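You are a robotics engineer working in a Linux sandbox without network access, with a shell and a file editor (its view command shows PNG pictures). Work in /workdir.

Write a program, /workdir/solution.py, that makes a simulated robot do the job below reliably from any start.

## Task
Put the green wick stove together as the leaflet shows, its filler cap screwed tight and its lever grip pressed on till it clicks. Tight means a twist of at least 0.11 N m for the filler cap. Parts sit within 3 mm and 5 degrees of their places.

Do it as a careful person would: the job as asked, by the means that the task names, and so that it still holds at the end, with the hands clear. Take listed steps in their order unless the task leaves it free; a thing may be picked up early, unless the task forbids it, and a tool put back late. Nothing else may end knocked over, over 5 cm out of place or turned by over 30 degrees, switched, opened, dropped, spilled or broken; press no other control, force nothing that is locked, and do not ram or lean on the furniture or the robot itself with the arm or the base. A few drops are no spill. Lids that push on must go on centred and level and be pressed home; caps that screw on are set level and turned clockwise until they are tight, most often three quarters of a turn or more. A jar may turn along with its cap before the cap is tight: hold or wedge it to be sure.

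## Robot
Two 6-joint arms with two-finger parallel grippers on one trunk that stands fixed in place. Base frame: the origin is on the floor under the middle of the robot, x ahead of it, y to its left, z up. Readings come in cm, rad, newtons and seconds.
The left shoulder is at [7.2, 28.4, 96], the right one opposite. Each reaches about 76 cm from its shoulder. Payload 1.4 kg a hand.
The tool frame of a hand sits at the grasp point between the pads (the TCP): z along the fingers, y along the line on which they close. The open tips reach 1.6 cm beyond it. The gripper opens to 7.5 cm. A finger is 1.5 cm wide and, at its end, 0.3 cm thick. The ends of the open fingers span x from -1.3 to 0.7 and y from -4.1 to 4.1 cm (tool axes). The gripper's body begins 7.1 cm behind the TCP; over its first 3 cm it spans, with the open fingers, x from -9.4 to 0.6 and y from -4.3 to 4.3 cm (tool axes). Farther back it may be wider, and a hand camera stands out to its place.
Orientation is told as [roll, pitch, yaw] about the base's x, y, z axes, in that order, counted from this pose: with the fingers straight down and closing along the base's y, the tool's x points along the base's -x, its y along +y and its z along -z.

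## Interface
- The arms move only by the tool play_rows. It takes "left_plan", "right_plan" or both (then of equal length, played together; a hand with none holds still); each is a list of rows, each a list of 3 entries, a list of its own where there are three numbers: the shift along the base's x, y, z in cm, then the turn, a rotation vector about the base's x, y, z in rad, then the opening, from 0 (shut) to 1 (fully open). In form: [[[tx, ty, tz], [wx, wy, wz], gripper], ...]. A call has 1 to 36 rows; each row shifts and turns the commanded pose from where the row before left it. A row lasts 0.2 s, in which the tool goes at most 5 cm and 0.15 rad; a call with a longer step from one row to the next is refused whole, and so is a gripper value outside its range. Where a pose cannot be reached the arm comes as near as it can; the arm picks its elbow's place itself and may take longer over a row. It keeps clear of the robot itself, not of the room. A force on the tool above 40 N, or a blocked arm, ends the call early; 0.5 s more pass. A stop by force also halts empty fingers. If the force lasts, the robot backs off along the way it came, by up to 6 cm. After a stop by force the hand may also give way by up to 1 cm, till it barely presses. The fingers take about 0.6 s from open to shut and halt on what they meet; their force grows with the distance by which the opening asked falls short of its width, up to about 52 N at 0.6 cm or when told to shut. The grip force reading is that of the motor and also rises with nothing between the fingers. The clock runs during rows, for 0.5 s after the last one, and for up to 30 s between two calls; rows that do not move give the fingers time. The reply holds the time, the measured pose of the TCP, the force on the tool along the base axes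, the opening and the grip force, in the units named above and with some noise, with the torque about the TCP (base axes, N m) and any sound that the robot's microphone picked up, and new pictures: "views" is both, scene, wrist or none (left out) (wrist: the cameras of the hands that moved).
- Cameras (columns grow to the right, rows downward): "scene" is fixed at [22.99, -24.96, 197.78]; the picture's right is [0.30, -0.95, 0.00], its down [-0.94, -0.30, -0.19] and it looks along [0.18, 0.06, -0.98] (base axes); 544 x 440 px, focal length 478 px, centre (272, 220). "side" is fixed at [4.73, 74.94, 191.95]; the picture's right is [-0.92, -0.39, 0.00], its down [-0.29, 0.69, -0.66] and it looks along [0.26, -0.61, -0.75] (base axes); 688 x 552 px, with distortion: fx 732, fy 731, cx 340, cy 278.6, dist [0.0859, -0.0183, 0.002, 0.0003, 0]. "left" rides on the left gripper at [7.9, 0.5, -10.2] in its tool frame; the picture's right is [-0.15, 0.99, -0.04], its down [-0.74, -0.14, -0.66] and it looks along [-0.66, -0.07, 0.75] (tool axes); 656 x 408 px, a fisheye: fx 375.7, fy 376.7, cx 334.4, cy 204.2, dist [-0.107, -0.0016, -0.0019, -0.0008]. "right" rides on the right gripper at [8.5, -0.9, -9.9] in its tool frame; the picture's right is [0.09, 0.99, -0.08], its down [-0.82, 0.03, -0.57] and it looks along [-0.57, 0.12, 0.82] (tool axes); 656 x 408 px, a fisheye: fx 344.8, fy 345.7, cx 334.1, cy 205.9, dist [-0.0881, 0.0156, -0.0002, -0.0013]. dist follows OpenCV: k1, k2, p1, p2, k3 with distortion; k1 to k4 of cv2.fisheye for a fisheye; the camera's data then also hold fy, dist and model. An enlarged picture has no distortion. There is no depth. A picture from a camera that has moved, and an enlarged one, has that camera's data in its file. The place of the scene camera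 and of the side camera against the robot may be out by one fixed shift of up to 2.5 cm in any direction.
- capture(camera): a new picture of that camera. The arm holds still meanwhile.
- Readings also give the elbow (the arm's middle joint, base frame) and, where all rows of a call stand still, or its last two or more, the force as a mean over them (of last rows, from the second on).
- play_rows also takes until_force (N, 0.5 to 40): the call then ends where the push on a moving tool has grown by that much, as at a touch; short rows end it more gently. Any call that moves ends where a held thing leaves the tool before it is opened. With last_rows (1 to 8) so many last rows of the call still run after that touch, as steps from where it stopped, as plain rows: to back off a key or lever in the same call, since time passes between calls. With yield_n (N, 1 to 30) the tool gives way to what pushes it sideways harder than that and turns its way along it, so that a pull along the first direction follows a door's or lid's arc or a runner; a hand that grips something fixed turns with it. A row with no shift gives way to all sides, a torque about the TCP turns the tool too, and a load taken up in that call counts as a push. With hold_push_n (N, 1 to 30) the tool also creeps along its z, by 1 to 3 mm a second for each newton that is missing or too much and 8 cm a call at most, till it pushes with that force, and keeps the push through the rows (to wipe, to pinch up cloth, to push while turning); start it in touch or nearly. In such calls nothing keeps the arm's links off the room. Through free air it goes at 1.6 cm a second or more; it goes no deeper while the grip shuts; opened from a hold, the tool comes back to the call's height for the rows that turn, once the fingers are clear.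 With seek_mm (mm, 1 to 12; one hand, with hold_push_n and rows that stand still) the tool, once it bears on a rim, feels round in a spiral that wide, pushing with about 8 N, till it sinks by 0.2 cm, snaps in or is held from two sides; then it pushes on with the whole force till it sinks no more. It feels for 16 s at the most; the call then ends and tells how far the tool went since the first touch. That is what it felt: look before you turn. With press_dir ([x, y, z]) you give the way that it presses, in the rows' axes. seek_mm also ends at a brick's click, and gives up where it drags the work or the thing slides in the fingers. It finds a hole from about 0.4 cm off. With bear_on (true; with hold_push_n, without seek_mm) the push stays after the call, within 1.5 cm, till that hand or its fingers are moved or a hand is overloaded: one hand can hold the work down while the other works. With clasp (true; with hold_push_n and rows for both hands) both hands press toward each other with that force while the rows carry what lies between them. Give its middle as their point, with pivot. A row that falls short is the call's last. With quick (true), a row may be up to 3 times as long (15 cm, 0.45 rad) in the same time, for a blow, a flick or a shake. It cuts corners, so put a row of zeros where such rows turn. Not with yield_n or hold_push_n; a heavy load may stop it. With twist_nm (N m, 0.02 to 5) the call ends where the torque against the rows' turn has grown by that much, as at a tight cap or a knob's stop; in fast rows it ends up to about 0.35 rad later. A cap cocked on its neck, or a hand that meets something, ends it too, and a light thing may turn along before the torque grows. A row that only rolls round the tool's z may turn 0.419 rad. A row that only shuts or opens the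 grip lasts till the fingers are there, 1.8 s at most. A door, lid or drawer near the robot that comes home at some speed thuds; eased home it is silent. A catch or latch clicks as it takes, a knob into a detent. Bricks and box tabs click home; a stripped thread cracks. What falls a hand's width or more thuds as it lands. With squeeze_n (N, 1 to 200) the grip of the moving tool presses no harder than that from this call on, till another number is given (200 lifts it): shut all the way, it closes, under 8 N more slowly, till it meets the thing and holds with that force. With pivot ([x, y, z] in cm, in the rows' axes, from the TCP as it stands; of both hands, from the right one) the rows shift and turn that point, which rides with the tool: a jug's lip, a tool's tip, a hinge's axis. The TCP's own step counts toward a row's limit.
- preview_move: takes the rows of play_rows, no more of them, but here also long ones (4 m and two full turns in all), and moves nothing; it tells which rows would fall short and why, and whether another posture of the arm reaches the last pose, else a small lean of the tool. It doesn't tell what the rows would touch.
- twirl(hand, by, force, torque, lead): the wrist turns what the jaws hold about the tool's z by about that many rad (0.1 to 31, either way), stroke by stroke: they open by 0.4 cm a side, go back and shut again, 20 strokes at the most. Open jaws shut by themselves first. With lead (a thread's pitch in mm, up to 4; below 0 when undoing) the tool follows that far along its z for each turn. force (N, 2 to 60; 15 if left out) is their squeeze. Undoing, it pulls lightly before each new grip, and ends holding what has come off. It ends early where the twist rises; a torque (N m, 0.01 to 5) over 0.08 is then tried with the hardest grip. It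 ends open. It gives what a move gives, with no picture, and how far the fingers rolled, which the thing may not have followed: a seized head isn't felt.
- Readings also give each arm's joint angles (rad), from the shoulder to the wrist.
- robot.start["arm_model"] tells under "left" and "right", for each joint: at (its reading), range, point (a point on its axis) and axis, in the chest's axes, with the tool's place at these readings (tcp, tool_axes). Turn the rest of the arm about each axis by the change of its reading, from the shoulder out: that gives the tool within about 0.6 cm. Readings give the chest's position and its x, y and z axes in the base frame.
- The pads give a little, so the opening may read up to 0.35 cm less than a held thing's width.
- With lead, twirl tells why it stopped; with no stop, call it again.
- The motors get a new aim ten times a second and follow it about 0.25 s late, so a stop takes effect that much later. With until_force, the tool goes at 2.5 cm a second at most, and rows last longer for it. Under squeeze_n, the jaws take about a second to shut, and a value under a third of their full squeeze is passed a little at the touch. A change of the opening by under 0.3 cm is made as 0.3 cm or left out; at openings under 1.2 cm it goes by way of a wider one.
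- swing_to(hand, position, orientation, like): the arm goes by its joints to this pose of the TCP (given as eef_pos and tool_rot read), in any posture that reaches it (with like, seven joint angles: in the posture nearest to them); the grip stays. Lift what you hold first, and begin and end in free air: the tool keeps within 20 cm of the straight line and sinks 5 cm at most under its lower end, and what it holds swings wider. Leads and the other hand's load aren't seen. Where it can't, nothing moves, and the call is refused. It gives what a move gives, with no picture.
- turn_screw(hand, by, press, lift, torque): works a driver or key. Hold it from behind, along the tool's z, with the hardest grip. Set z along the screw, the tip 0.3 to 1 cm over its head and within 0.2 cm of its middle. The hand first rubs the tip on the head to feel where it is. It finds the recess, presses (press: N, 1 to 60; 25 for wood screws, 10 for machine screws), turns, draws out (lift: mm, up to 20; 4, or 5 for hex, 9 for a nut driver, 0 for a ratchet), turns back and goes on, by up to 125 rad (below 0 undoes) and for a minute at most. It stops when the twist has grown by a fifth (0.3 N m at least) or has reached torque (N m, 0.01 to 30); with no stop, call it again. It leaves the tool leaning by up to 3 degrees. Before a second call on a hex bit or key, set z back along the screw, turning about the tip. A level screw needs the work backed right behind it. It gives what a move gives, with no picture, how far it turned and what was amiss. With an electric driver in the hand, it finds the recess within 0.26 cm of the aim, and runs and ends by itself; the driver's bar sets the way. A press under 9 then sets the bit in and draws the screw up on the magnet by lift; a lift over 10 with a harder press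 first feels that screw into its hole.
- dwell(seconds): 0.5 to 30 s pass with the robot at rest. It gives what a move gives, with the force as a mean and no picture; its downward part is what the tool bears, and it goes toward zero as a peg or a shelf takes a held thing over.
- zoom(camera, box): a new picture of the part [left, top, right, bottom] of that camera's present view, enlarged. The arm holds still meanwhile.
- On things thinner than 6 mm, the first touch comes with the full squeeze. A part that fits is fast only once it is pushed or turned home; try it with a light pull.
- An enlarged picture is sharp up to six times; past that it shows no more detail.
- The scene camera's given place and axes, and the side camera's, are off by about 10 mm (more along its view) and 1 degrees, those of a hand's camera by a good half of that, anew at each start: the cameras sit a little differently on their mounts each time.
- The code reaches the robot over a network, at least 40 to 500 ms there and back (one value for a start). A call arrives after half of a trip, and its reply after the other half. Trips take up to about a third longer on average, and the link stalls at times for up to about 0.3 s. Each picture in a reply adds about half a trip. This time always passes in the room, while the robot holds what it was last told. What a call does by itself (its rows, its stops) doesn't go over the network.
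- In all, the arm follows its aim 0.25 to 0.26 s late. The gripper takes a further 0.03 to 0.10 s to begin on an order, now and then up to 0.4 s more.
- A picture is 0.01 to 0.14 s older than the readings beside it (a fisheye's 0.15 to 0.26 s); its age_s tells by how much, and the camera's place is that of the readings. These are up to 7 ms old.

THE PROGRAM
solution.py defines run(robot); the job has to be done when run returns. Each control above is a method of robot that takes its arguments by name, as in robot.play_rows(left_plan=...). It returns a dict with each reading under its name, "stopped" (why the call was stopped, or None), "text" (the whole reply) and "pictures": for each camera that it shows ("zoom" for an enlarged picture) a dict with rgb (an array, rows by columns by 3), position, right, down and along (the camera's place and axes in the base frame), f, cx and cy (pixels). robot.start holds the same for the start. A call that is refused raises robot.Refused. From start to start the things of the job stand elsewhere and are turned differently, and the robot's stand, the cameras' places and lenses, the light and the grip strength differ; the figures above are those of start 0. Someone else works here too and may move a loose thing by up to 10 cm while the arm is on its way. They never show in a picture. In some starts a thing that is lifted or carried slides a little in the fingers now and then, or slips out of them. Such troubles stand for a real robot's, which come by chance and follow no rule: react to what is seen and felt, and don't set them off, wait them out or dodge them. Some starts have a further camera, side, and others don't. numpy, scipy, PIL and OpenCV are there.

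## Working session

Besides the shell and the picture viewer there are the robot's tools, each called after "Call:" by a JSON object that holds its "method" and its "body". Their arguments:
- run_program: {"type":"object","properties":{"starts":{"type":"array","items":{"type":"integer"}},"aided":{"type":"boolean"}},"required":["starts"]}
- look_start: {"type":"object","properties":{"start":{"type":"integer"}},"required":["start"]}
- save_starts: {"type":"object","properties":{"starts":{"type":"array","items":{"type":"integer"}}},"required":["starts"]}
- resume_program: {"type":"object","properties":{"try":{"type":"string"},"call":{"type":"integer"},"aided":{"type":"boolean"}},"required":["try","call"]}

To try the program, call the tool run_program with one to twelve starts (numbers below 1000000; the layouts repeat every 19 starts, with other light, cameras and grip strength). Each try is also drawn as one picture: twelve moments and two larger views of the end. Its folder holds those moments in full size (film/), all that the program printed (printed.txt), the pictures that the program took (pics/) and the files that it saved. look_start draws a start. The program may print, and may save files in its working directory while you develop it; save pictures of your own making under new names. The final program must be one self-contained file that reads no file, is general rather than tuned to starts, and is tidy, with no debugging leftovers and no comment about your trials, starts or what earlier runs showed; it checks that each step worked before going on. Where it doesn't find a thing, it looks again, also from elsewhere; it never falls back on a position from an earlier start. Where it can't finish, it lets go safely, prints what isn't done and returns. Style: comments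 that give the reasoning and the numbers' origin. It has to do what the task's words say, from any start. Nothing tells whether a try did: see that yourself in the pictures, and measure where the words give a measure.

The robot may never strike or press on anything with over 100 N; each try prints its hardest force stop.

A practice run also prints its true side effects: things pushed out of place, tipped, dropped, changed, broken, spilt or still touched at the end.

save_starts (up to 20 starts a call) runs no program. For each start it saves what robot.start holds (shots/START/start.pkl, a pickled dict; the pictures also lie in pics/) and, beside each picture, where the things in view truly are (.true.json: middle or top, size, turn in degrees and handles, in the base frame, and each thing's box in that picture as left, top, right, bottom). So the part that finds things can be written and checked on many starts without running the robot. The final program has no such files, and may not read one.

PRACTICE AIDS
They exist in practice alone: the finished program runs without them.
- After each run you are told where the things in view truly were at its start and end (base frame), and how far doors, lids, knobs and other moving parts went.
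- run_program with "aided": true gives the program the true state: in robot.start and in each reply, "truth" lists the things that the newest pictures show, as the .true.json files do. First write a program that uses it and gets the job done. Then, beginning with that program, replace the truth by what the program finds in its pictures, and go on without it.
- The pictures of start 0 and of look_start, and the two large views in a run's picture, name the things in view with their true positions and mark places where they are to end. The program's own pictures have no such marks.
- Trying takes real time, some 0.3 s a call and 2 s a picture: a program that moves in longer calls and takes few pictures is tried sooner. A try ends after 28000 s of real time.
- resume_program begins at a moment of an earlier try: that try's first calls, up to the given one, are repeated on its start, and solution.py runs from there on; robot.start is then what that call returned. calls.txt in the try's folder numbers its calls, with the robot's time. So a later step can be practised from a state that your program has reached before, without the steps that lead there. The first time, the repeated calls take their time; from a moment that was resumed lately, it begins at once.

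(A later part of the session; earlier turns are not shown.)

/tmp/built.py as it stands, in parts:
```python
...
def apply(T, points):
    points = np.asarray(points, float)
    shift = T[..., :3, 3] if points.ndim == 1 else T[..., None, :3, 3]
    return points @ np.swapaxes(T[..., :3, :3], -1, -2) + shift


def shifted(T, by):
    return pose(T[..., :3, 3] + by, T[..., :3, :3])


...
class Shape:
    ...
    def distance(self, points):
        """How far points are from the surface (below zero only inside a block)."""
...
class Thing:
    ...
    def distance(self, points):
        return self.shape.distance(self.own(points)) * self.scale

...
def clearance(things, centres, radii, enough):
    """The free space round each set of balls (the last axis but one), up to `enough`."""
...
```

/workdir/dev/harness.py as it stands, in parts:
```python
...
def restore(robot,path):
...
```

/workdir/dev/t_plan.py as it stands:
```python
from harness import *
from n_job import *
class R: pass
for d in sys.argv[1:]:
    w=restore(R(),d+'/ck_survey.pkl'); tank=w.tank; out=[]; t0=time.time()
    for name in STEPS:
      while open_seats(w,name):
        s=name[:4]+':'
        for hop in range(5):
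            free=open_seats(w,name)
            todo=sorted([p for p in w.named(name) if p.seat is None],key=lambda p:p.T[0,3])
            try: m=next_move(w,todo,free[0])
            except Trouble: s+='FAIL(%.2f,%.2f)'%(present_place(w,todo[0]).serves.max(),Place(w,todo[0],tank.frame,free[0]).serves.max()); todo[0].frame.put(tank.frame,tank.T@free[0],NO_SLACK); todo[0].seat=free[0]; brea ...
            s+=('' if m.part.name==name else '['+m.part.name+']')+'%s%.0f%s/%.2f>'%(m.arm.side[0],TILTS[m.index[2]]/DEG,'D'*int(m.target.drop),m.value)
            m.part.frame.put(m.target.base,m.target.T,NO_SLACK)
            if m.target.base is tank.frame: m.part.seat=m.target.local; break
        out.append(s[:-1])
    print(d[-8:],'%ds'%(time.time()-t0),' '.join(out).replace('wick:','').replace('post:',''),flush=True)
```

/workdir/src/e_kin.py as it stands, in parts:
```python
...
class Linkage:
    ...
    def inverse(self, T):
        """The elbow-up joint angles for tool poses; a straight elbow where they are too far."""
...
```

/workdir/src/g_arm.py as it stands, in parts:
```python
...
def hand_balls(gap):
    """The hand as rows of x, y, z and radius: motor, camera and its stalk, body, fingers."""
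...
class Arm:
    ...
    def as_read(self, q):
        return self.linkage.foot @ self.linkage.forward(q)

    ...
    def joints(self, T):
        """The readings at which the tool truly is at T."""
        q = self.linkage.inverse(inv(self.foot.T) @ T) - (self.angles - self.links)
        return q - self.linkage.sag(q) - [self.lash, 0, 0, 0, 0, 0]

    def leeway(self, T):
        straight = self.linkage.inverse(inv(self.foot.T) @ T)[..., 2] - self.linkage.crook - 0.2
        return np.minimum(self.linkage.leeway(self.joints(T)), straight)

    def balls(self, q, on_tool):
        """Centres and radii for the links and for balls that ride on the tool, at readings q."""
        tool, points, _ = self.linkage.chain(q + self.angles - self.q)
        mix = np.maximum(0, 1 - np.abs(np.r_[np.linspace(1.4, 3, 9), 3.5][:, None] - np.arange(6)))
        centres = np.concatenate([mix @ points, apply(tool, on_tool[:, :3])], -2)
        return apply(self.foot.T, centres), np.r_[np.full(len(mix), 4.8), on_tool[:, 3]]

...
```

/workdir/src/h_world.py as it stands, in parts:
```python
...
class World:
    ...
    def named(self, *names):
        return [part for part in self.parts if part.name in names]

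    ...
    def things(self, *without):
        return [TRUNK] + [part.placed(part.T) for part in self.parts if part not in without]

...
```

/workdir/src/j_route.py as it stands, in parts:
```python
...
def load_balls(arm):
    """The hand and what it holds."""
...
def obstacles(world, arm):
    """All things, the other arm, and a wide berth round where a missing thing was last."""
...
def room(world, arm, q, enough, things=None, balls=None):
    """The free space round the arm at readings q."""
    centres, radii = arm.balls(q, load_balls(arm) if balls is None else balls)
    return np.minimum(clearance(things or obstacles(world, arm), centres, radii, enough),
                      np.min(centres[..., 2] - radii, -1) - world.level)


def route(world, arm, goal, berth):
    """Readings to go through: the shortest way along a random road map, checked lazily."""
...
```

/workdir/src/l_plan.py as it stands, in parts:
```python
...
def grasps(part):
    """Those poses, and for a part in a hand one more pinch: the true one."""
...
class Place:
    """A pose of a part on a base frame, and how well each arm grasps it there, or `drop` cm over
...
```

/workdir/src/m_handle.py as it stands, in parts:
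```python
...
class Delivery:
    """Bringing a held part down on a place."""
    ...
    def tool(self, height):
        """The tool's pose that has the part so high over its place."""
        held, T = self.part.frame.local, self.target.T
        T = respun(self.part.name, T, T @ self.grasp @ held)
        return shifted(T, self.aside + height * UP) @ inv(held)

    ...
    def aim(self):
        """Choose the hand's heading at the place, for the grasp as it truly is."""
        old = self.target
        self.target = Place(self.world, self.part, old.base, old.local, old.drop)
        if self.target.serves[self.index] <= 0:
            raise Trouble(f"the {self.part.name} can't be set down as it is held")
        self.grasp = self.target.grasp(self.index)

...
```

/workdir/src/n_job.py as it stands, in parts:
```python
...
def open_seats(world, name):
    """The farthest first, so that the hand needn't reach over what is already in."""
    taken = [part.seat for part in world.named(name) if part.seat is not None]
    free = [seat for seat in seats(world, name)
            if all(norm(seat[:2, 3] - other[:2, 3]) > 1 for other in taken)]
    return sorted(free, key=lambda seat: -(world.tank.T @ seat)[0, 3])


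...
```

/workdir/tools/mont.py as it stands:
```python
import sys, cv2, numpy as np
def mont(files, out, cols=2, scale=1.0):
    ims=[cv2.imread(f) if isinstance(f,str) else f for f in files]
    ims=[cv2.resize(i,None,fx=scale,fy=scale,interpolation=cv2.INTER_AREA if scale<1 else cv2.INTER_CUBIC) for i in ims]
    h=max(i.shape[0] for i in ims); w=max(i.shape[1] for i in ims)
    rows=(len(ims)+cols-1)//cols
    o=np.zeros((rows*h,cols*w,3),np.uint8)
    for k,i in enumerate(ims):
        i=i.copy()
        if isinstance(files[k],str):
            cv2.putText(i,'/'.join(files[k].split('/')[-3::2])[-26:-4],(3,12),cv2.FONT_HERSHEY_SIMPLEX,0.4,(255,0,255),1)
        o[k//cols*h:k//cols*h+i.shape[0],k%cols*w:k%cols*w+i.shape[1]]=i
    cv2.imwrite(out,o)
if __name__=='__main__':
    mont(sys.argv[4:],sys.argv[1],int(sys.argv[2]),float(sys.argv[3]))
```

View /workdir/runs/028_start51/film.png

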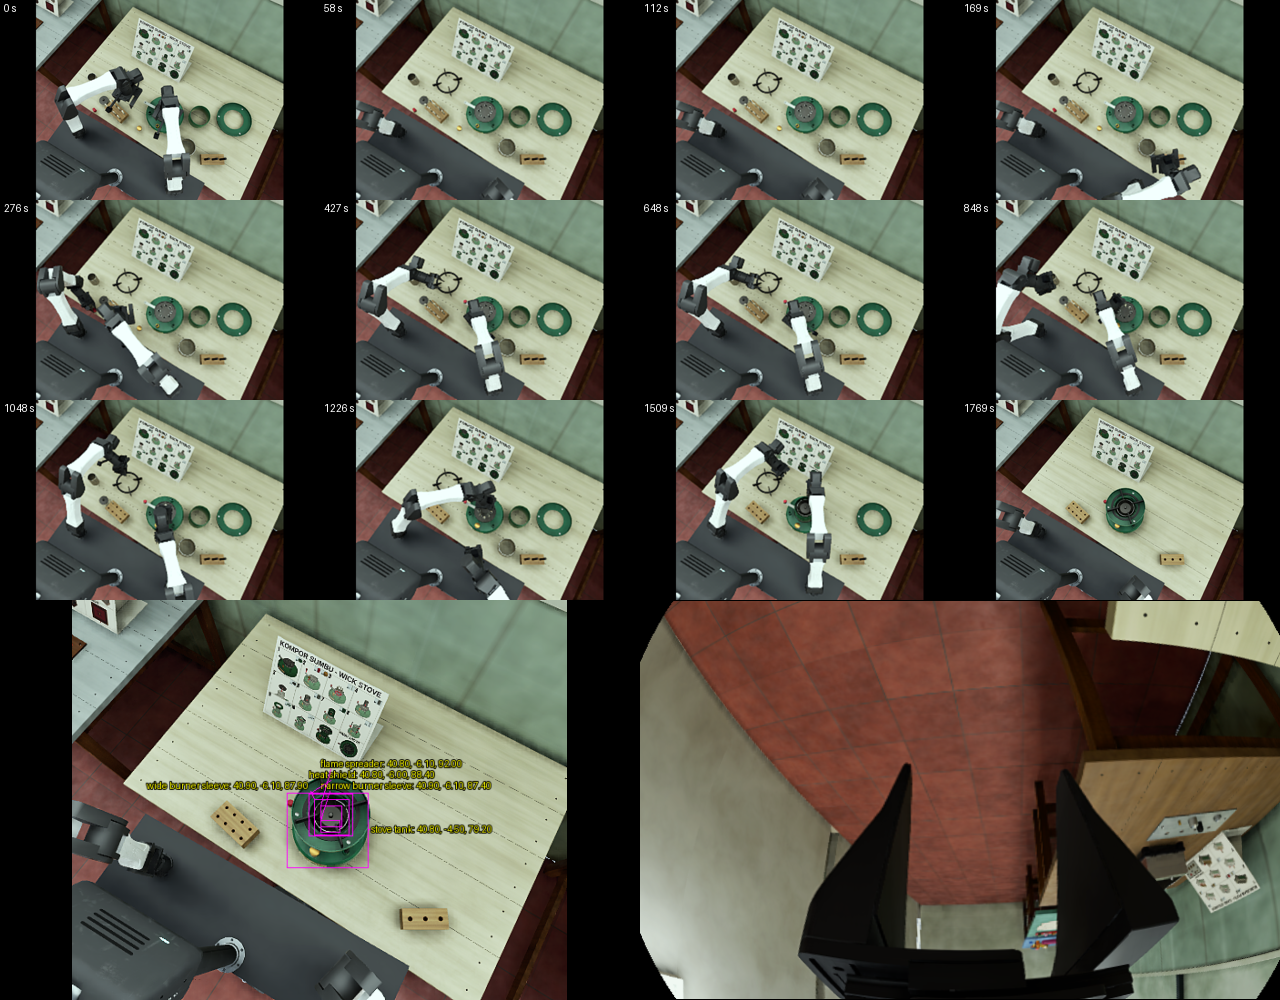

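```bash
cd /workdir && for s in 45 51 53; do echo "## $s"; awk '/===== cap/{f=1} /===== wick/{f=0} f' runs/028_start$s/log.txt | grep -E "bear|hold|TROUBLE" | awk '/bear/{printf "%s ", $NF} /hold/{printf "\n[%s] ", $NF} /TROUBLE/{printf "TROUBLE"}' | sed 's/0\././g' | tail -4; echo; done; awk '$1>=335 && $1<=350' runs/028_start53/log.txt | cut -c1-150
```

```text
## 45
[3.04] .04 .04 .05 .1 .07 .0 .05 .1 .02 .06 .03 -.02 .04 .02 -.01 .01 -.01 .0 .01 
[3.02] .04 -.02 .0 .04 .04 .09 .08 .02 .0 .02 .03 .03 .03 .0 .08 .03 -.04 -.01 -.01 
[3.09] .02 .03 .01 .04 .09 .03 .01 .01 .04 .06 -.01 .09 .07 .05 .06 .05 -.01 .05 -.03 
[3.07] .01 .06 .02 .01 .05 .05 .01 .08 .07 .1 .09 .13 .34 
## 51
[3.1] .04 .07 .03 .03 .04 .04 .02 .01 .05 .03 .04 .04 .03 .02 .02 .02 -.02 .02 .01 
[3.08] .02 -.01 .04 .06 .01 .02 -.03 -.04 .04 .04 .04 .01 .04 .01 .02 .08 .05 .05 .02 
[3.06] .02 .03 .01 .04 .02 .05 .05 .01 .03 .03 .05 .03 .04 .0 .06 .04 .03 .03 -.02 
[3.12] .03 .04 .03 .03 .06 .11 .09 .11 .52 
## 53
[4.09]] TROUBLE
[3.16] .03 .01 .04 .04 .04 .07 .02 .02 .0 .03 .03 .06 .01 .02 .04 .01 
[3.16] .06 .06 .02 .05 .02 .02 -.01 .03 .01 .0 .06 .05 .08 .02 .03 .08 .2 .13 .1 
[3.16] .31 
335   bear -4 z 84.43 [-1.9 -4.7 14.5] Mz -0.02
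336   bear -4 z 84.43 [-0.8 -5.  13.7] Mz 0.02
337   bear -4 z 84.43 [-1.1 -4.6 13.8] Mz 0.05
338   bear -4 z 84.42 [-2.  -6.5 15.6] Mz 0.08
339   bear -4 z 84.41 [-2.  -5.1 16.1] Mz 0.03
340   bear -4 z 84.40 [-1.4 -6.7 16.9] Mz 0.01
344  see#140 right tank True sup 0.84 n311 sh0.24 step [0.04 0.22 0.01] [ 0.22 -0.03  0.01] sw -0.010 
344  see#141 right cap True sup 0.59 n99 sh0.78 step [0.07 0.03 0.13] [ 0.05 -0.56 -0.  ] sw -0.006 
345  see#142 left tank True sup 0.81 n576 sh0.21 step [0.01 0.01 0.01] [-0.01  0.01 -0.14] sw -0.003 
345  see#143 left cap True sup 0.55 n129 sh0.80 step [-0.03 -0.02  0.08] [-0.58 -0.68 -0.02] sw 0.001 
346  see scene tank None
346  see scene cap None
347  see#146 side tank True sup 0.94 n600 sh0.38 step [-0.03  0.01  0.  ] [-0.   -0.   -0.11] sw 0.008 
347  see side cap None
349 TROUBLE something is in the right hand's way @ carry2:69 carry:23 run:234 fasten:298 regrip:284 hold2:82 take_hold:38 settle2:42 settle:180 gaps [
349 CHECKPOINT t349 sim 535.9 real 668
```

```bash
cd /workdir && grep -E "SPOT|^8[0-9]    |scale|rods" runs/028_start48/log.txt | grep -vE "wick|post" | cut -c1-120; python dev/t_plan.py runs/028_start48
```

```text
14 SPOT scene tank 0.95 [ 38.38 -11.35  74.  ] up 1.0
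18 SPOT scene ring 0.79 [ 59.86 -54.5   74.44] up 1.0
20 SPOT scene stand 0.98 [42.18 16.28 74.45] up 1.0
22 SPOT scene shield 0.76 [ 59.75 -32.05  74.45] up 1.0
24 SPOT scene wide sleeve 0.93 [ 34.18 -32.53  74.44] up 1.0
26 SPOT scene leaflet 0.86 [65.33  7.36 74.45] up 1.0
27 SPOT scene narrow sleeve 0.91 [41.13 31.72 74.45] up 1.0
29 SPOT scene long rack 0.85 [ 26.3  -51.8   74.45] up 1.0
35 SPOT scene short rack 0.78 [26.06 11.95 74.45] up 1.0
39 SPOT scene spreader 0.99 [ 22.22 -28.76  74.45] up 1.0
42 SPOT scene grip 0.98 [ 25.51 -20.3   75.23] up 0.1
44 SPOT scene cap 0.95 [22.91 24.65 74.45] up 1.0
83    tank [ 40.38 -10.28  79.13] yaw 80
83    ring [ 59.85 -55.02  75.53] yaw 99
83    stand [42.05 15.84 75.45] yaw 33
83    shield [ 59.76 -32.62  79.03] yaw -1
83    wide sleeve [ 34.06 -33.15  78.54] yaw -0
83    leaflet [72.29  4.88 86.8 ] yaw -20
83    narrow sleeve [40.92 31.32 78.05] yaw 2
83    long rack [ 26.19 -52.49  76.32] yaw 96
83    short rack [26.07 11.24 76.32] yaw 101
83    spreader [ 22.06 -29.41  75.51] yaw -0
83    grip [ 26.72 -20.73  75.04] yaw 8
83    cap [22.81 24.02 75.07] yaw 0
83 scale 0.9875 level 74.10
83 rods [-0.73, -0.6, -0.58, -0.54, -0.54, -0.43, -0.38, -0.31, 0.75, 0.83, 0.92]
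_start48 19s grip:FAIL(0.00,1.07 cap:l-7/0.67>r15/1.11 r22/1.11 r22/1.11 r22/1.11 r15/1.12 r15/1.11 r15/1.12 r15/1.12 r15/1.12 narr:l38/1.14 spre:r-15/1.14 wide:r30/0.80 shie:r30/0.65 r30/1.16 r22/1.17 r22/1.17 ring:r22/1.12 stan:r0/0.68
```

```bash
cd /workdir && awk '/===== cap/{f=1} /===== wick/{f=0} f' runs/028_start53/log.txt | awk '/=====|settle|hold|check|sink|TROUBLE/{if(last)print last; last=""; print; n=0} /bear/{if(n++==0)print; else last=$0}' | cut -c1-120
```

```text
174 ===== cap right q 1.00 pinch 0 tilt 7 [ 23.64 -24.33  74.53] [ 34.19 -22.78  82.26] SEAT cpu 110
181  settle right 0.140 calls 1 F [0.1 0.1 0.4] strain [ 0.11  0.07 -0.07]
183  settle right 0.047 calls 1 F [-0.7 -0.6  1.1] strain [ 0.02  0.06 -0.01]
184   hold cap 3.16
190   check 0.08 h 3.79 gap 3.16
191  settle right 0.090 calls 1 F [ 0.7 -0.2 -0.5] strain [-0.02  0.01 -0.17]
195   check 0.04 h 2.00 gap 3.16
201  settle right 0.081 calls 6 F [ 1.7 -0.6 -0.6] strain [-0.24  0.09  0.11]
203   sink True h 1.01 [-0.2  0.6  0. ]
204   bear -4 z 85.05 [ 1.4  0.5 -0.4] Mz -0.01
214   bear -4 z 84.82 [ 0.2 -1.   5.2] Mz 0.05
224  settle right 0.059 calls 3 F [0.3 0.1 0.9] strain [ 0.16  0.13 -0.15]
225   hold cap 3.16
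226   bear -4 z 84.81 [0.5 0.1 5.1] Mz -0.02
238   bear -4 z 84.71 [-0.2 -1.8  5.5] Mz 0.01
248  settle right 0.116 calls 3 F [-0.3 -0.8 -0.2] strain [0.34 0.26 0.17]
249   hold cap 3.19
250   bear -4 z 84.66 [ 1.1 -0.4  2.1] Mz 0.0
262   bear -4 z 84.62 [1.5 0.  3.3] Mz 0.06
274  settle right 0.125 calls 5 F [-0.8  0.4  2.4] strain [ 0.01 -0.09 -0.45]
275   hold cap 3.13
276   bear -4 z 84.58 [ 1.1 -0.2  7.7] Mz 0.05
288   bear -4 z 84.51 [-1.  -1.5  5.6] Mz 0.06
300  settle right 0.121 calls 5 F [-0.5 -1.9 -0.2] strain [0.97 0.47 0.43]
301   hold cap 3.16
302   bear -4 z 84.52 [-0.4 -2.4  1.8] Mz 0.01
314   bear -4 z 84.49 [ 0.5 -0.9  4.4] Mz 0.09
326  settle right 0.114 calls 5 F [-4.1 -4.3 11.7] strain [-0.67  1.42 -1.52]
327   hold cap 3.1
328   bear -4 z 84.47 [-2.6 -4.9 13.3] Mz 0.02
340   bear -4 z 84.40 [-1.4 -6.7 16.9] Mz 0.01
349 TROUBLE something is in the right hand's way @ carry2:69 carry:23 run:234 fasten:298 regrip:284 hold2:82 take_hold:3
357 ===== cap right q 1.12 pinch 0 tilt 15 [ 34.16 -22.76  82.4 ] [ 34.14 -22.73  82.21] SEAT cpu 119
365  settle right 0.081 calls 1 F [-0.8 -0.2  1.4] strain [ 0.07 -0.03  0.04]
368  settle right 0.101 calls 2 F [0.6 0.  0.8] strain [-0.06 -0.14 -0.05]
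369   hold cap 3.16
370   bear -4 z 84.26 [-1.3 -0.1  3.6] Mz 0.03
385   bear -4 z 84.15 [0.7 0.2 4.4] Mz 0.01
395  settle right 0.104 calls 3 F [-1.9 -0.1  1.7] strain [0.54 0.16 0.17]
396   hold cap 3.16
397   bear -4 z 84.29 [-0.3 -0.6  3.5] Mz 0.06
415   bear -4 z 84.17 [-1.5  0.5  2.8] Mz 0.1
428  settle right 0.140 calls 6 F [-4.1  2.2  8.5] strain [ 0.27 -1.15 -0.92]
429   hold cap 3.16
430   bear -4 z 84.18 [-2.9  0.2 10. ] Mz 0.31
```

```bash
cd /workdir && d=runs/028_start53; python tools/mont.py tmp/a.png 3 0.6 $d/s0141.jpg $d/s0143.jpg $d/s0146.jpg
```

```text
(no output)
```

View /workdir/tmp/a.png

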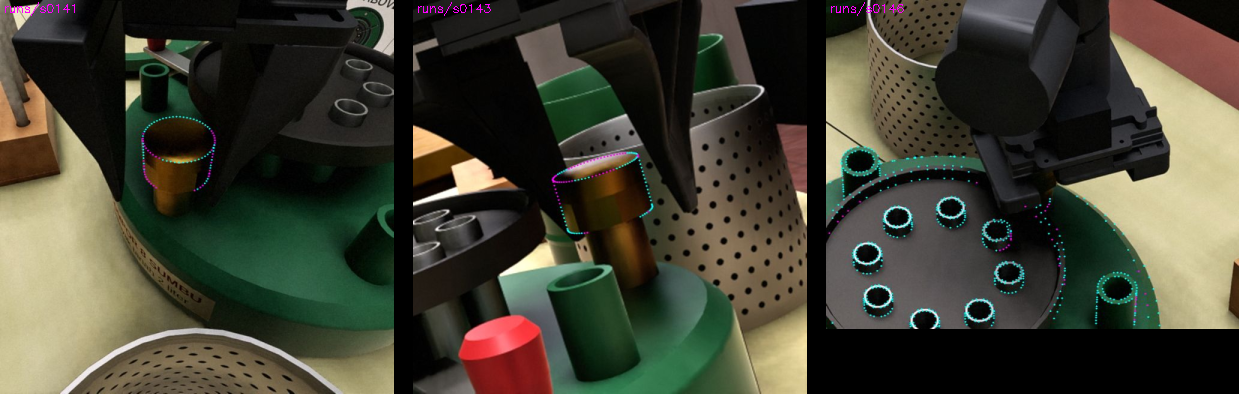

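```bash
cd /workdir && cat > /tmp/t1.py <<'EOF'
import sys; sys.path.insert(0,'/workdir/dev')
from harness import *
from n_job import *
class R: pass
w=restore(R(),'runs/028_start48/ck_survey.pkl'); p=w.named('grip')[0]
tools,usable=grasps(p); tools=p.T@tools; balls=hand_balls(3.7)
for arm in w.arms:
  for lim in (0.2,0.45):
    idx=np.argwhere(usable&(np.abs(tools[...,2,1])<lim)&(tools[...,2,2]<-0.2))
    T=tools[tuple(idx.T)]; lee=np.minimum(arm.leeway(T),arm.leeway(shifted(T,3*UP)))
    ok=lee>0.05; print(arm.side,lim,len(T),ok.sum())
    out=[]
    for t,l in zip(T[ok],lee[ok]):
        fr={th.name:float(clearance([th],apply(t,balls[:,:3]),balls[:,3],2.)) for th in w.things(p)}; k=min(fr,key=fr.get)
        out.append((round(fr[k],2),k,round(float(l),2),t[:3,2].round(2).tolist(),t[:3,0].round(1).tolist()))
    for o in sorted(out,reverse=True)[:3]: print('  ',o)
EOF
python /tmp/t1.py; awk '$1>=1085 && $1<=1245' runs/028_start45/log.txt | grep -vE " see" | cut -c1-130 | head -70
```

```text
left 0.2 108 15
   (-0.02, 'trunk', 0.27, [0.01, -0.13, -0.99], [1.0, 0.1, -0.0])
   (-0.56, 'tank', 0.18, [-0.12, -0.14, -0.98], [1.0, 0.1, -0.1])
   (-1.04, 'trunk', 0.32, [0.14, -0.11, -0.98], [1.0, 0.1, 0.1])
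left 0.45 252 56
   (-0.02, 'trunk', 0.27, [0.01, -0.13, -0.99], [1.0, 0.1, -0.0])
   (-0.09, 'trunk', 0.26, [0.02, -0.26, -0.97], [1.0, 0.1, -0.0])
   (-0.23, 'tank', 0.24, [0.03, -0.38, -0.93], [1.0, 0.1, 0.0])
right 0.2 108 38
   (-1.28, 'tank', 0.88, [-0.12, -0.14, -0.98], [-1.0, -0.1, 0.1])
   (-1.32, 'trunk', 0.69, [-0.03, 0.13, -0.99], [-1.0, -0.2, 0.0])
   (-1.34, 'tank', 0.81, [-0.28, 0.08, -0.96], [-0.9, -0.2, 0.3])
right 0.45 252 89
   (-0.91, 'tank', 0.83, [-0.2, 0.35, -0.92], [-1.0, -0.2, 0.1])
   (-0.96, 'tank', 0.68, [-0.07, 0.37, -0.93], [-1.0, -0.2, -0.0])
   (-1.03, 'trunk', 0.68, [-0.05, 0.25, -0.97], [-1.0, -0.2, 0.0])
1139   check 0.26 h 5.83 gap 1.02
1146 TROUBLE something is in the right hand's way @ carry2:69 carry:23 run:216 fit:197 lower:187 align:162 settle2:42 settle:180 g
1146 CHECKPOINT t1146 sim 2535.2 real 2828
1153 CHECKPOINT 1153 sim 2558.0 real 2853
1154 ===== post right q 0.97 pinch 2 tilt -135 [ -0.12 -51.38  90.19] [ 60.59 -22.55  78.5 ] SEAT cpu 244
1160   check 0.41 h 4.96 gap 1.02
1161  settle right 0.137 calls 1 F [-1.7 -0.5 -0.9] strain [-0.16  0.01  0.1 ]
1165   check 0.05 h 3.59 gap 1.02
1168  settle right 0.064 calls 3 F [-3.4  0.  -2.2] strain [-0.12 -0.13  0.53]
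1173   sink BLOCKED h 1.07 [ 1.3  0.  -0.4]
1174  settle right 0.122 calls 1 F [-1.2  0.6 -2. ] strain [ 0.   -0.15 -0.21]
1178   check 0.16 h 3.58 gap 1.02
1181  settle right 0.056 calls 3 F [ 0.9  0.6 -0.7] strain [ 0.03 -0.2  -0.1 ]
1187   sink BLOCKED h 0.92 [4.1 0.4 1. ]
1190  settle right 0.104 calls 3 F [ 0.1 -0.9 -0.7] strain [-0.22 -0.08 -0.56]
1194   check 0.19 h 3.78 gap 1.02
1201  settle right 0.066 calls 7 F [1.8 1.2 0.6] strain [-0.03 -0.3  -0.53]
1206   sink BLOCKED h 0.95 [-1.1  0.5 -0.3]
1209  settle right 0.198 calls 3 F [-0.4  0.5 -0.1] strain [-0.09  0.44 -0.16]
1213   check 0.11 h 3.83 gap 1.02
1221  settle right 0.096 calls 8 F [-1.4  1.3 -0.3] strain [0.48 0.1  0.08]
1226   sink BLOCKED h 0.99 [-0.9 -0.2  0.3]
1230  settle right 0.219 calls 4 F [ 1.3  0.2 -0.8] strain [-0.94  0.13  0.05]
1234   check 0.24 h 3.89 gap 1.02
1238  settle right 0.037 calls 4 F [ 2.6 -0.9 -0.1] strain [-0.65 -0.02 -0.13]
1242   sink BLOCKED h 1.15 [0.  0.7 1.1]
1242 TROUBLE the post doesn't go in @ carry2:69 carry:23 run:216 fit:197 lower:191 gaps [3.58, 1.02]
1242 CHECKPOINT t1242 sim 2681.3 real 3074
```

```bash
cd /workdir && d=runs/028_start45; awk '($1>=1128 && $1<=1146) || ($1>=1243 && $1<=1290)' $d/log.txt | grep -vE " see" | cut -c1-130 | head -40; grep -E "===== post" $d/log.txt | cut -c1-130; awk '$1>=1175 && $1<=1178' $d/log.txt | cut -c1-130
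```

```text
1139   check 0.26 h 5.83 gap 1.02
1146 TROUBLE something is in the right hand's way @ carry2:69 carry:23 run:216 fit:197 lower:187 align:162 settle2:42 settle:180 g
1146 CHECKPOINT t1146 sim 2535.2 real 2828
1249 CHECKPOINT 1249 sim 2705.0 real 3105
1250 ===== post right q 0.94 pinch 2 tilt -135 [  0.24 -50.57  90.78] [ 60.59 -22.55  78.51] SEAT cpu 250
1257   check 0.63 h 4.36 gap 1.02
1259  settle right 0.128 calls 2 F [ 1.8  0.2 -0.1] strain [-0.32  0.1   0.45]
1263   check 0.22 h 3.50 gap 1.02
1269  settle right 0.084 calls 6 F [-0.9  0.   0.4] strain [-0.21  0.02 -0.06]
1275   sink BLOCKED h 0.63 [-0.3 -1.   0. ]
1277  settle right 0.130 calls 2 F [ 1.   0.7 -0.5] strain [-0.11 -0.2   0.43]
1281   check 0.11 h 3.50 gap 1.02
1283  settle right 0.061 calls 2 F [-1.8 -0.1 -0.5] strain [-0.1  -0.18  0.37]
1289   sink BLOCKED h 0.70 [ 1.2 -0.7 -0.3]
1011 ===== post right q 1.14 pinch 0 tilt 38 [ 27.45 -55.36  73.76] [ 60.6  -22.53  78.52] SEAT cpu 232
1154 ===== post right q 0.97 pinch 2 tilt -135 [ -0.12 -51.38  90.19] [ 60.59 -22.55  78.5 ] SEAT cpu 244
1250 ===== post right q 0.94 pinch 2 tilt -135 [  0.24 -50.57  90.78] [ 60.59 -22.55  78.51] SEAT cpu 250
1355 ===== post right q 1.16 pinch 0 tilt 22 [ 31.06 -55.91  73.73] [ 48.95 -11.64  78.51] SEAT cpu 255
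1513 ===== post right q 1.16 pinch 0 tilt 22 [36.53 11.79 73.72] [ 45.36 -27.18  78.48] SEAT cpu 273
1175  see right tank None
1175  see#865 right post True sup 0.85 n93 sh0.52 step [-0.22 -0.04  0.03] [-0.11  0.92 -0.04] sw 0.007 LOOSE
1176  see#866 left tank True sup 0.77 n281 sh0.12 step [ 0.02 -0.09 -0.01] [ 0.02 -0.01 -0.02] sw -0.010 
1176  see#867 left post True sup 0.89 n91 sh0.59 step [-0.06 -0.05  0.  ] [-0.44  0.51  0.01] sw -0.007 
1177  see scene tank None
1177  see scene post None
1178  see#870 side tank True sup 0.82 n252 sh0.14 step [-0.01  0.01  0.  ] [-0.   -0.    0.01] sw 0.003 
1178  see#871 side post True sup 0.91 n82 sh0.56 step [-0.    0.03 -0.  ] [ 0.09 -0.01  0.  ] sw 0.005 
1178   check 0.16 h 3.58 gap 1.02
```

```bash
cd /workdir && d=runs/028_start45; awk '($1>=1290 && $1<=1354)' $d/log.txt | grep -E "sink|check|RESULT" | cut -c1-130 | head -40;  awk '$1>=1335 && $1<=1353' $d/log.txt | grep -E "see#.*post" | cut -c1-60; python tools/mont.py tmp/a.png 3 0.6 $d/s0865.jpg $d/s0867.jpg $d/s0871.jpg
```

```text
1295   check 0.10 h 3.72 gap 1.02
1306   sink BLOCKED h 0.55 [ 2.1 -0.6 -0.1]
1313   check 0.04 h 3.70 gap 1.02
1324   sink BLOCKED h 3.39 [-0.3  0.   1.3]
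1333   check 0.11 h 3.44 gap 1.02
1341   sink True h 0.37 [-4.9 -0.5  1.5]
1348   check 0.04 h 0.29 gap 1.02
1354 RESULT post 0.21 [0.09 0.   0.01] [ 0.01 -0.19 -0.  ]
1345  see#945 right post True sup 0.98 n59 sh0.32 step [-0.1
1346  see#947 left post True sup 0.90 n48 sh0.28 step [-0.11
1348  see#951 side post False sup 0.50 n56 sh0.39 step [-0.0
1351  see#953 right post True sup 0.90 n99 sh0.54 step [-0.0
1352  see#955 left post True sup 0.94 n47 sh0.27 step [-0.02
```

View /workdir/tmp/a.png

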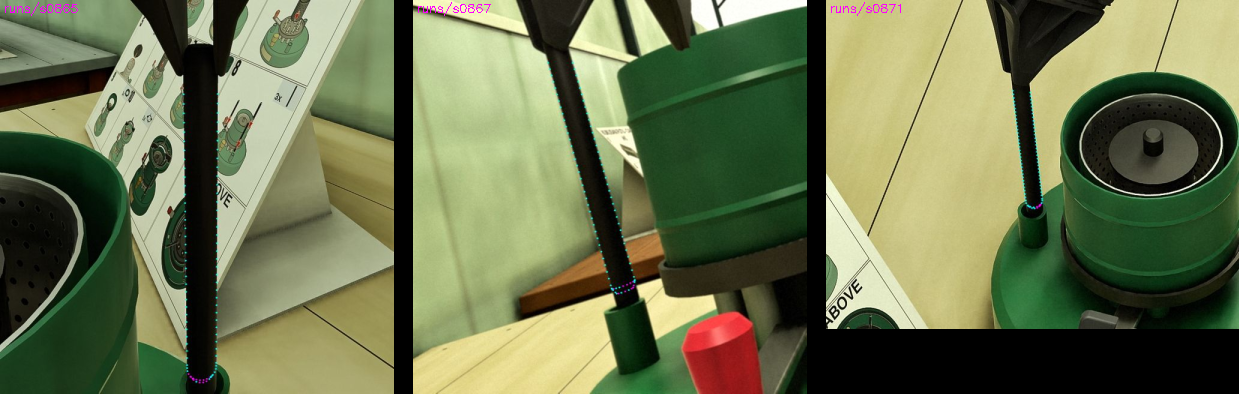

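```bash
cd /workdir && cat > /tmp/t2.py <<'EOF'
import sys; sys.path.insert(0,'/workdir/dev')
from harness import *
from n_job import *
class R: pass
for ck in ('t443','t1593'):
    w=restore(R(),f'runs/028_start45/ck_{ck}.pkl'); arm=w.arms[1]; p=arm.held
    d=Delivery(w,arm,Place(w,p,w.tank.frame,open_seats(w,p.name)[0])); d.aim(); T=d.tool(d.target.depth+2.5); goal=arm.joints(T)
    print(p.name,'from',arm.T[:3,3],arm.q,'to',T[:3,3],goal,'lee',arm.leeway(arm.T),arm.leeway(T),'other',w.arms[0].T[:3,3])
    for q in (arm.q,goal):
        c,r=arm.balls(q,load_balls(arm)); fr=sorted((round(float(clearance([th],c,r,5.)),2),getattr(th,'name','balls')) for th in obstacles(w,arm)); print('  ',fr[:3],np.min(c[:,2]-r)-w.level)
        U=shifted(arm.as_read(q),np.arange(0,28,3)[:,None]*UP); Q=arm.linkage.inverse(inv(arm.linkage.foot)@U); print('  ',arm.linkage.leeway(Q),room(w,arm,Q,5))
    ok=0;t0=time.time()
    for i in range(8):
        try: route(w,arm,goal,BERTH); ok+=1
        except Trouble: pass
    print(ok,time.time()-t0)
EOF
python /tmp/t2.py; sed -n 1,90p src/e_kin.py | grep -nE "def |return" | head -30
```

```text
wick from [ 26.86 -58.54  90.29] [-0.92  0.23  1.86  0.79  0.31  0.91] to [ 54.28 -22.66  96.12] [ 0.12  0.63  1.08  1.02 -0.04 -0.01] lee 0.7500880832515613 0.5110142448833248 other [58.46  7.47 90.63]
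   [(2.2, 'long rack'), (2.53, 'post'), (2.94, 'wick')] 6.545457763995017
   [ 0.75  0.63  0.52  0.4   0.27  0.14 -0.   -0.19 -0.48 -0.52] [2.2  2.58 2.62 3.07 5.   5.   5.   5.   5.   5.  ]
   [(2.35, 'wick'), (2.63, 'tank'), (5.0, 'balls')] 12.493361000708646
   [ 0.51  0.37  0.19 -0.2  -0.2  -0.2  -0.2  -0.22 -0.25 -0.28] [2.35 4.34 5.   5.   5.   5.   5.   5.   5.   5.  ]
7 60.6125910282135
ring from [51.4   0.28 78.61] [0.6  1.06 0.99 0.79 0.23 0.73] to [ 50.46 -28.75  97.56] [0.   0.45 1.29 1.   0.02 0.11] lee 0.5451172864929184 0.5397402869878275 other [ 15.17  10.21 108.32]
   [(1.91, 'tank'), (2.67, 'grip'), (3.2, 'short rack')] 2.886412990340645
   [ 0.55  0.49  0.41  0.28  0.07 -0.2  -0.2  -0.2  -0.2  -0.2 ] [1.91 2.65 3.34 5.   5.   5.   5.   5.   5.   5.  ]
   [(2.34, 'post'), (2.38, 'post'), (2.41, 'post')] 21.802927862704195
   [ 0.54  0.41  0.27  0.08 -0.2  -0.23 -0.26 -0.3  -0.33 -0.36] [2.34 5.   5.   5.   5.   5.   5.   5.   5.   5.  ]
7 144.3346939086914
10:def hand_axes(yaw, tilt):
12:    return about(2, yaw) @ about(1, -np.asarray(tilt)) @ FINGERS_DOWN
19:    def __init__(self, start, side):
34:    def chain(self, q):
46:        return (pose(points[-1] + R @ self.tool, R), np.stack(points + points[-1:], -2),
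49:    def forward(self, q):
50:        return self.chain(q)[0]
52:    def inverse(self, T):
66:        return np.stack([q0, q1, q2, lean - q1 - q2, -np.arcsin(np.clip(R[..., 1, 2], -1, 1)),
69:    def leeway(self, q):
73:        return np.minimum(room, q[..., 2] - self.crook - 0.2)
75:    def torques(self, q, force, point):
78:        return np.sum(axes * np.cross(apply(T, [point]) - points, force), -1) / 100
80:    def sag(self, q):
89:        return DEG * (torque * [0, 0.04, 0, 0.4, 0.2, 0]
```

```bash
cd /workdir && sed -n 15,33p src/e_kin.py; sed -n 52,74p src/e_kin.py; awk '$1>=83 && $1<=86' runs/028_start51/log.txt | grep -vE "^83   " | cut -c1-140; cat > /tmp/t3.py <<'EOF'
import sys; sys.path.insert(0,'/workdir/dev')
from harness import *
from n_job import *
class R: pass
w=restore(R(),f'runs/028_start51/ck_t85.pkl'); arm=w.arms[0]
c,r=arm.balls(arm.q,load_balls(arm)); d=TRUNK.distance(c)-r; i=np.argsort(d)[:4]; print(arm.T,arm.q,i,d[i],c[i],r[i])
q=arm.linkage.inverse(inv(arm.linkage.foot)@arm.command)
c=apply(arm.as_read(arm.q),hand_balls(3.7)[:,:3]); d=TRUNK.distance(c)-hand_balls(3.7)[:,3]; i=np.argsort(d)[:3]; print('as read',i,d[i],c[i])
EOF
python /tmp/t3.py
```

```text
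class Linkage:
    """Joints: turntable, shoulder, elbow, wrist pitch, wrist yaw, roll. Both arms are counted
    like the right one (the left one's readings are mirrored), with a straight wrist yaw at 0."""

    def __init__(self, start, side):
        model = start["arm_model"][side]
        used = [0, 1, 3, 4, 5, 6]  # the model's third joint is a dummy
        at, limits, point, axis = (np.array(model[key], float)[used]
                                   for key in ("at", "range", "point", "axis"))
        wrist = point[4] + axis[4] * (axis[4] @ (point[5] - point[4]))
        chest = pose(start["chest position"], np.transpose(start["chest axes"]))
        self.foot = chest @ pose([*point[0, :2], point[1, 2]])
        self.shoulder = norm((point[1] - point[0])[:2])
        upper, fore = point[2] - point[1], point[3] - point[2]
        self.lengths = np.array([norm(upper), norm(fore), norm(wrist - point[3])])
        self.crook = at[2] - np.arccos(unit(upper) @ unit(fore))
        self.tool = np.array(model["tool_axes"]) @ (model["tcp"] - wrist)
        self.limits = limits - np.array([0, 0, 0, 0, np.pi / 2, 0])[:, None]

    def inverse(self, T):
        """The elbow-up joint angles for tool poses; a straight elbow where they are too far."""
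        R = T[..., :3, :3]
        wrist = T[..., :3, 3] - R @ self.tool
        q0 = np.arctan2(wrist[..., 1], wrist[..., 0])
        R = about(2, -q0) @ R
        lean = np.arctan2(R[..., 0, 2], R[..., 2, 2]) % (2 * np.pi)
        upper, fore, last = self.lengths
        out = norm(wrist[..., :2]) - self.shoulder - last * np.sin(lean)
        high = wrist[..., 2] - last * np.cos(lean)
        cosine = (out ** 2 + high ** 2 - upper ** 2 - fore ** 2) / (2 * upper * fore)
        bend = np.arccos(np.clip(cosine, -1, 1))
        q1 = np.arctan2(out, high) - np.arctan2(fore * np.sin(bend), upper + fore * np.cos(bend))
        q2 = bend + self.crook
        return np.stack([q0, q1, q2, lean - q1 - q2, -np.arcsin(np.clip(R[..., 1, 2], -1, 1)),
                         np.arctan2(R[..., 1, 0], R[..., 1, 1])], -1)

    def leeway(self, q):
        """Radians left to the nearest joint limit. An elbow within 0.2 rad of straight counts
        as one too, since the arm can't correct its reach there."""
        room = np.minimum(q - self.limits[:, 0], self.limits[:, 1] - q).min(-1)
        return np.minimum(room, q[..., 2] - self.crook - 0.2)

83 ===== grip left q 0.66 pinch 0 tilt -105 [22.   36.   74.94] [48.5  43.36 74.94] stop cpu 106
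85 TEXT play_rows None left hand out of reach, approached as far as the arm can: row 13 (row 13: the arm would meet the robot's body; short 
85 TROUBLE the left arm fell short @ carry2:69 carry:22 pick:87 travel:81 follow:147 play_rows:135 gaps [3.7, 7.5]
85 CHECKPOINT t85 sim 231.5 real 310
[[-0.38 -0.92 -0.13 21.72]
 [-0.85  0.4  -0.34 36.78]
 [ 0.37 -0.02 -0.93 81.88]
 [ 0.    0.    0.    1.  ]] [ 0.69  0.33  2.29  0.85  0.13 -0.42] [34 98 90 82] [1.27 1.44 1.63 1.82] [[19.87 41.49 88.68]
 [19.59 40.64 86.99]
 [19.62 40.07 86.12]
 [19.65 39.5  85.25]] [1.6  1.15 0.99 0.83]
as read [24 88 80] [1.12 1.22 1.37] [[19.72 42.01 88.62]
 [19.37 41.23 86.91]
 [19.36 40.69 86.02]]
```

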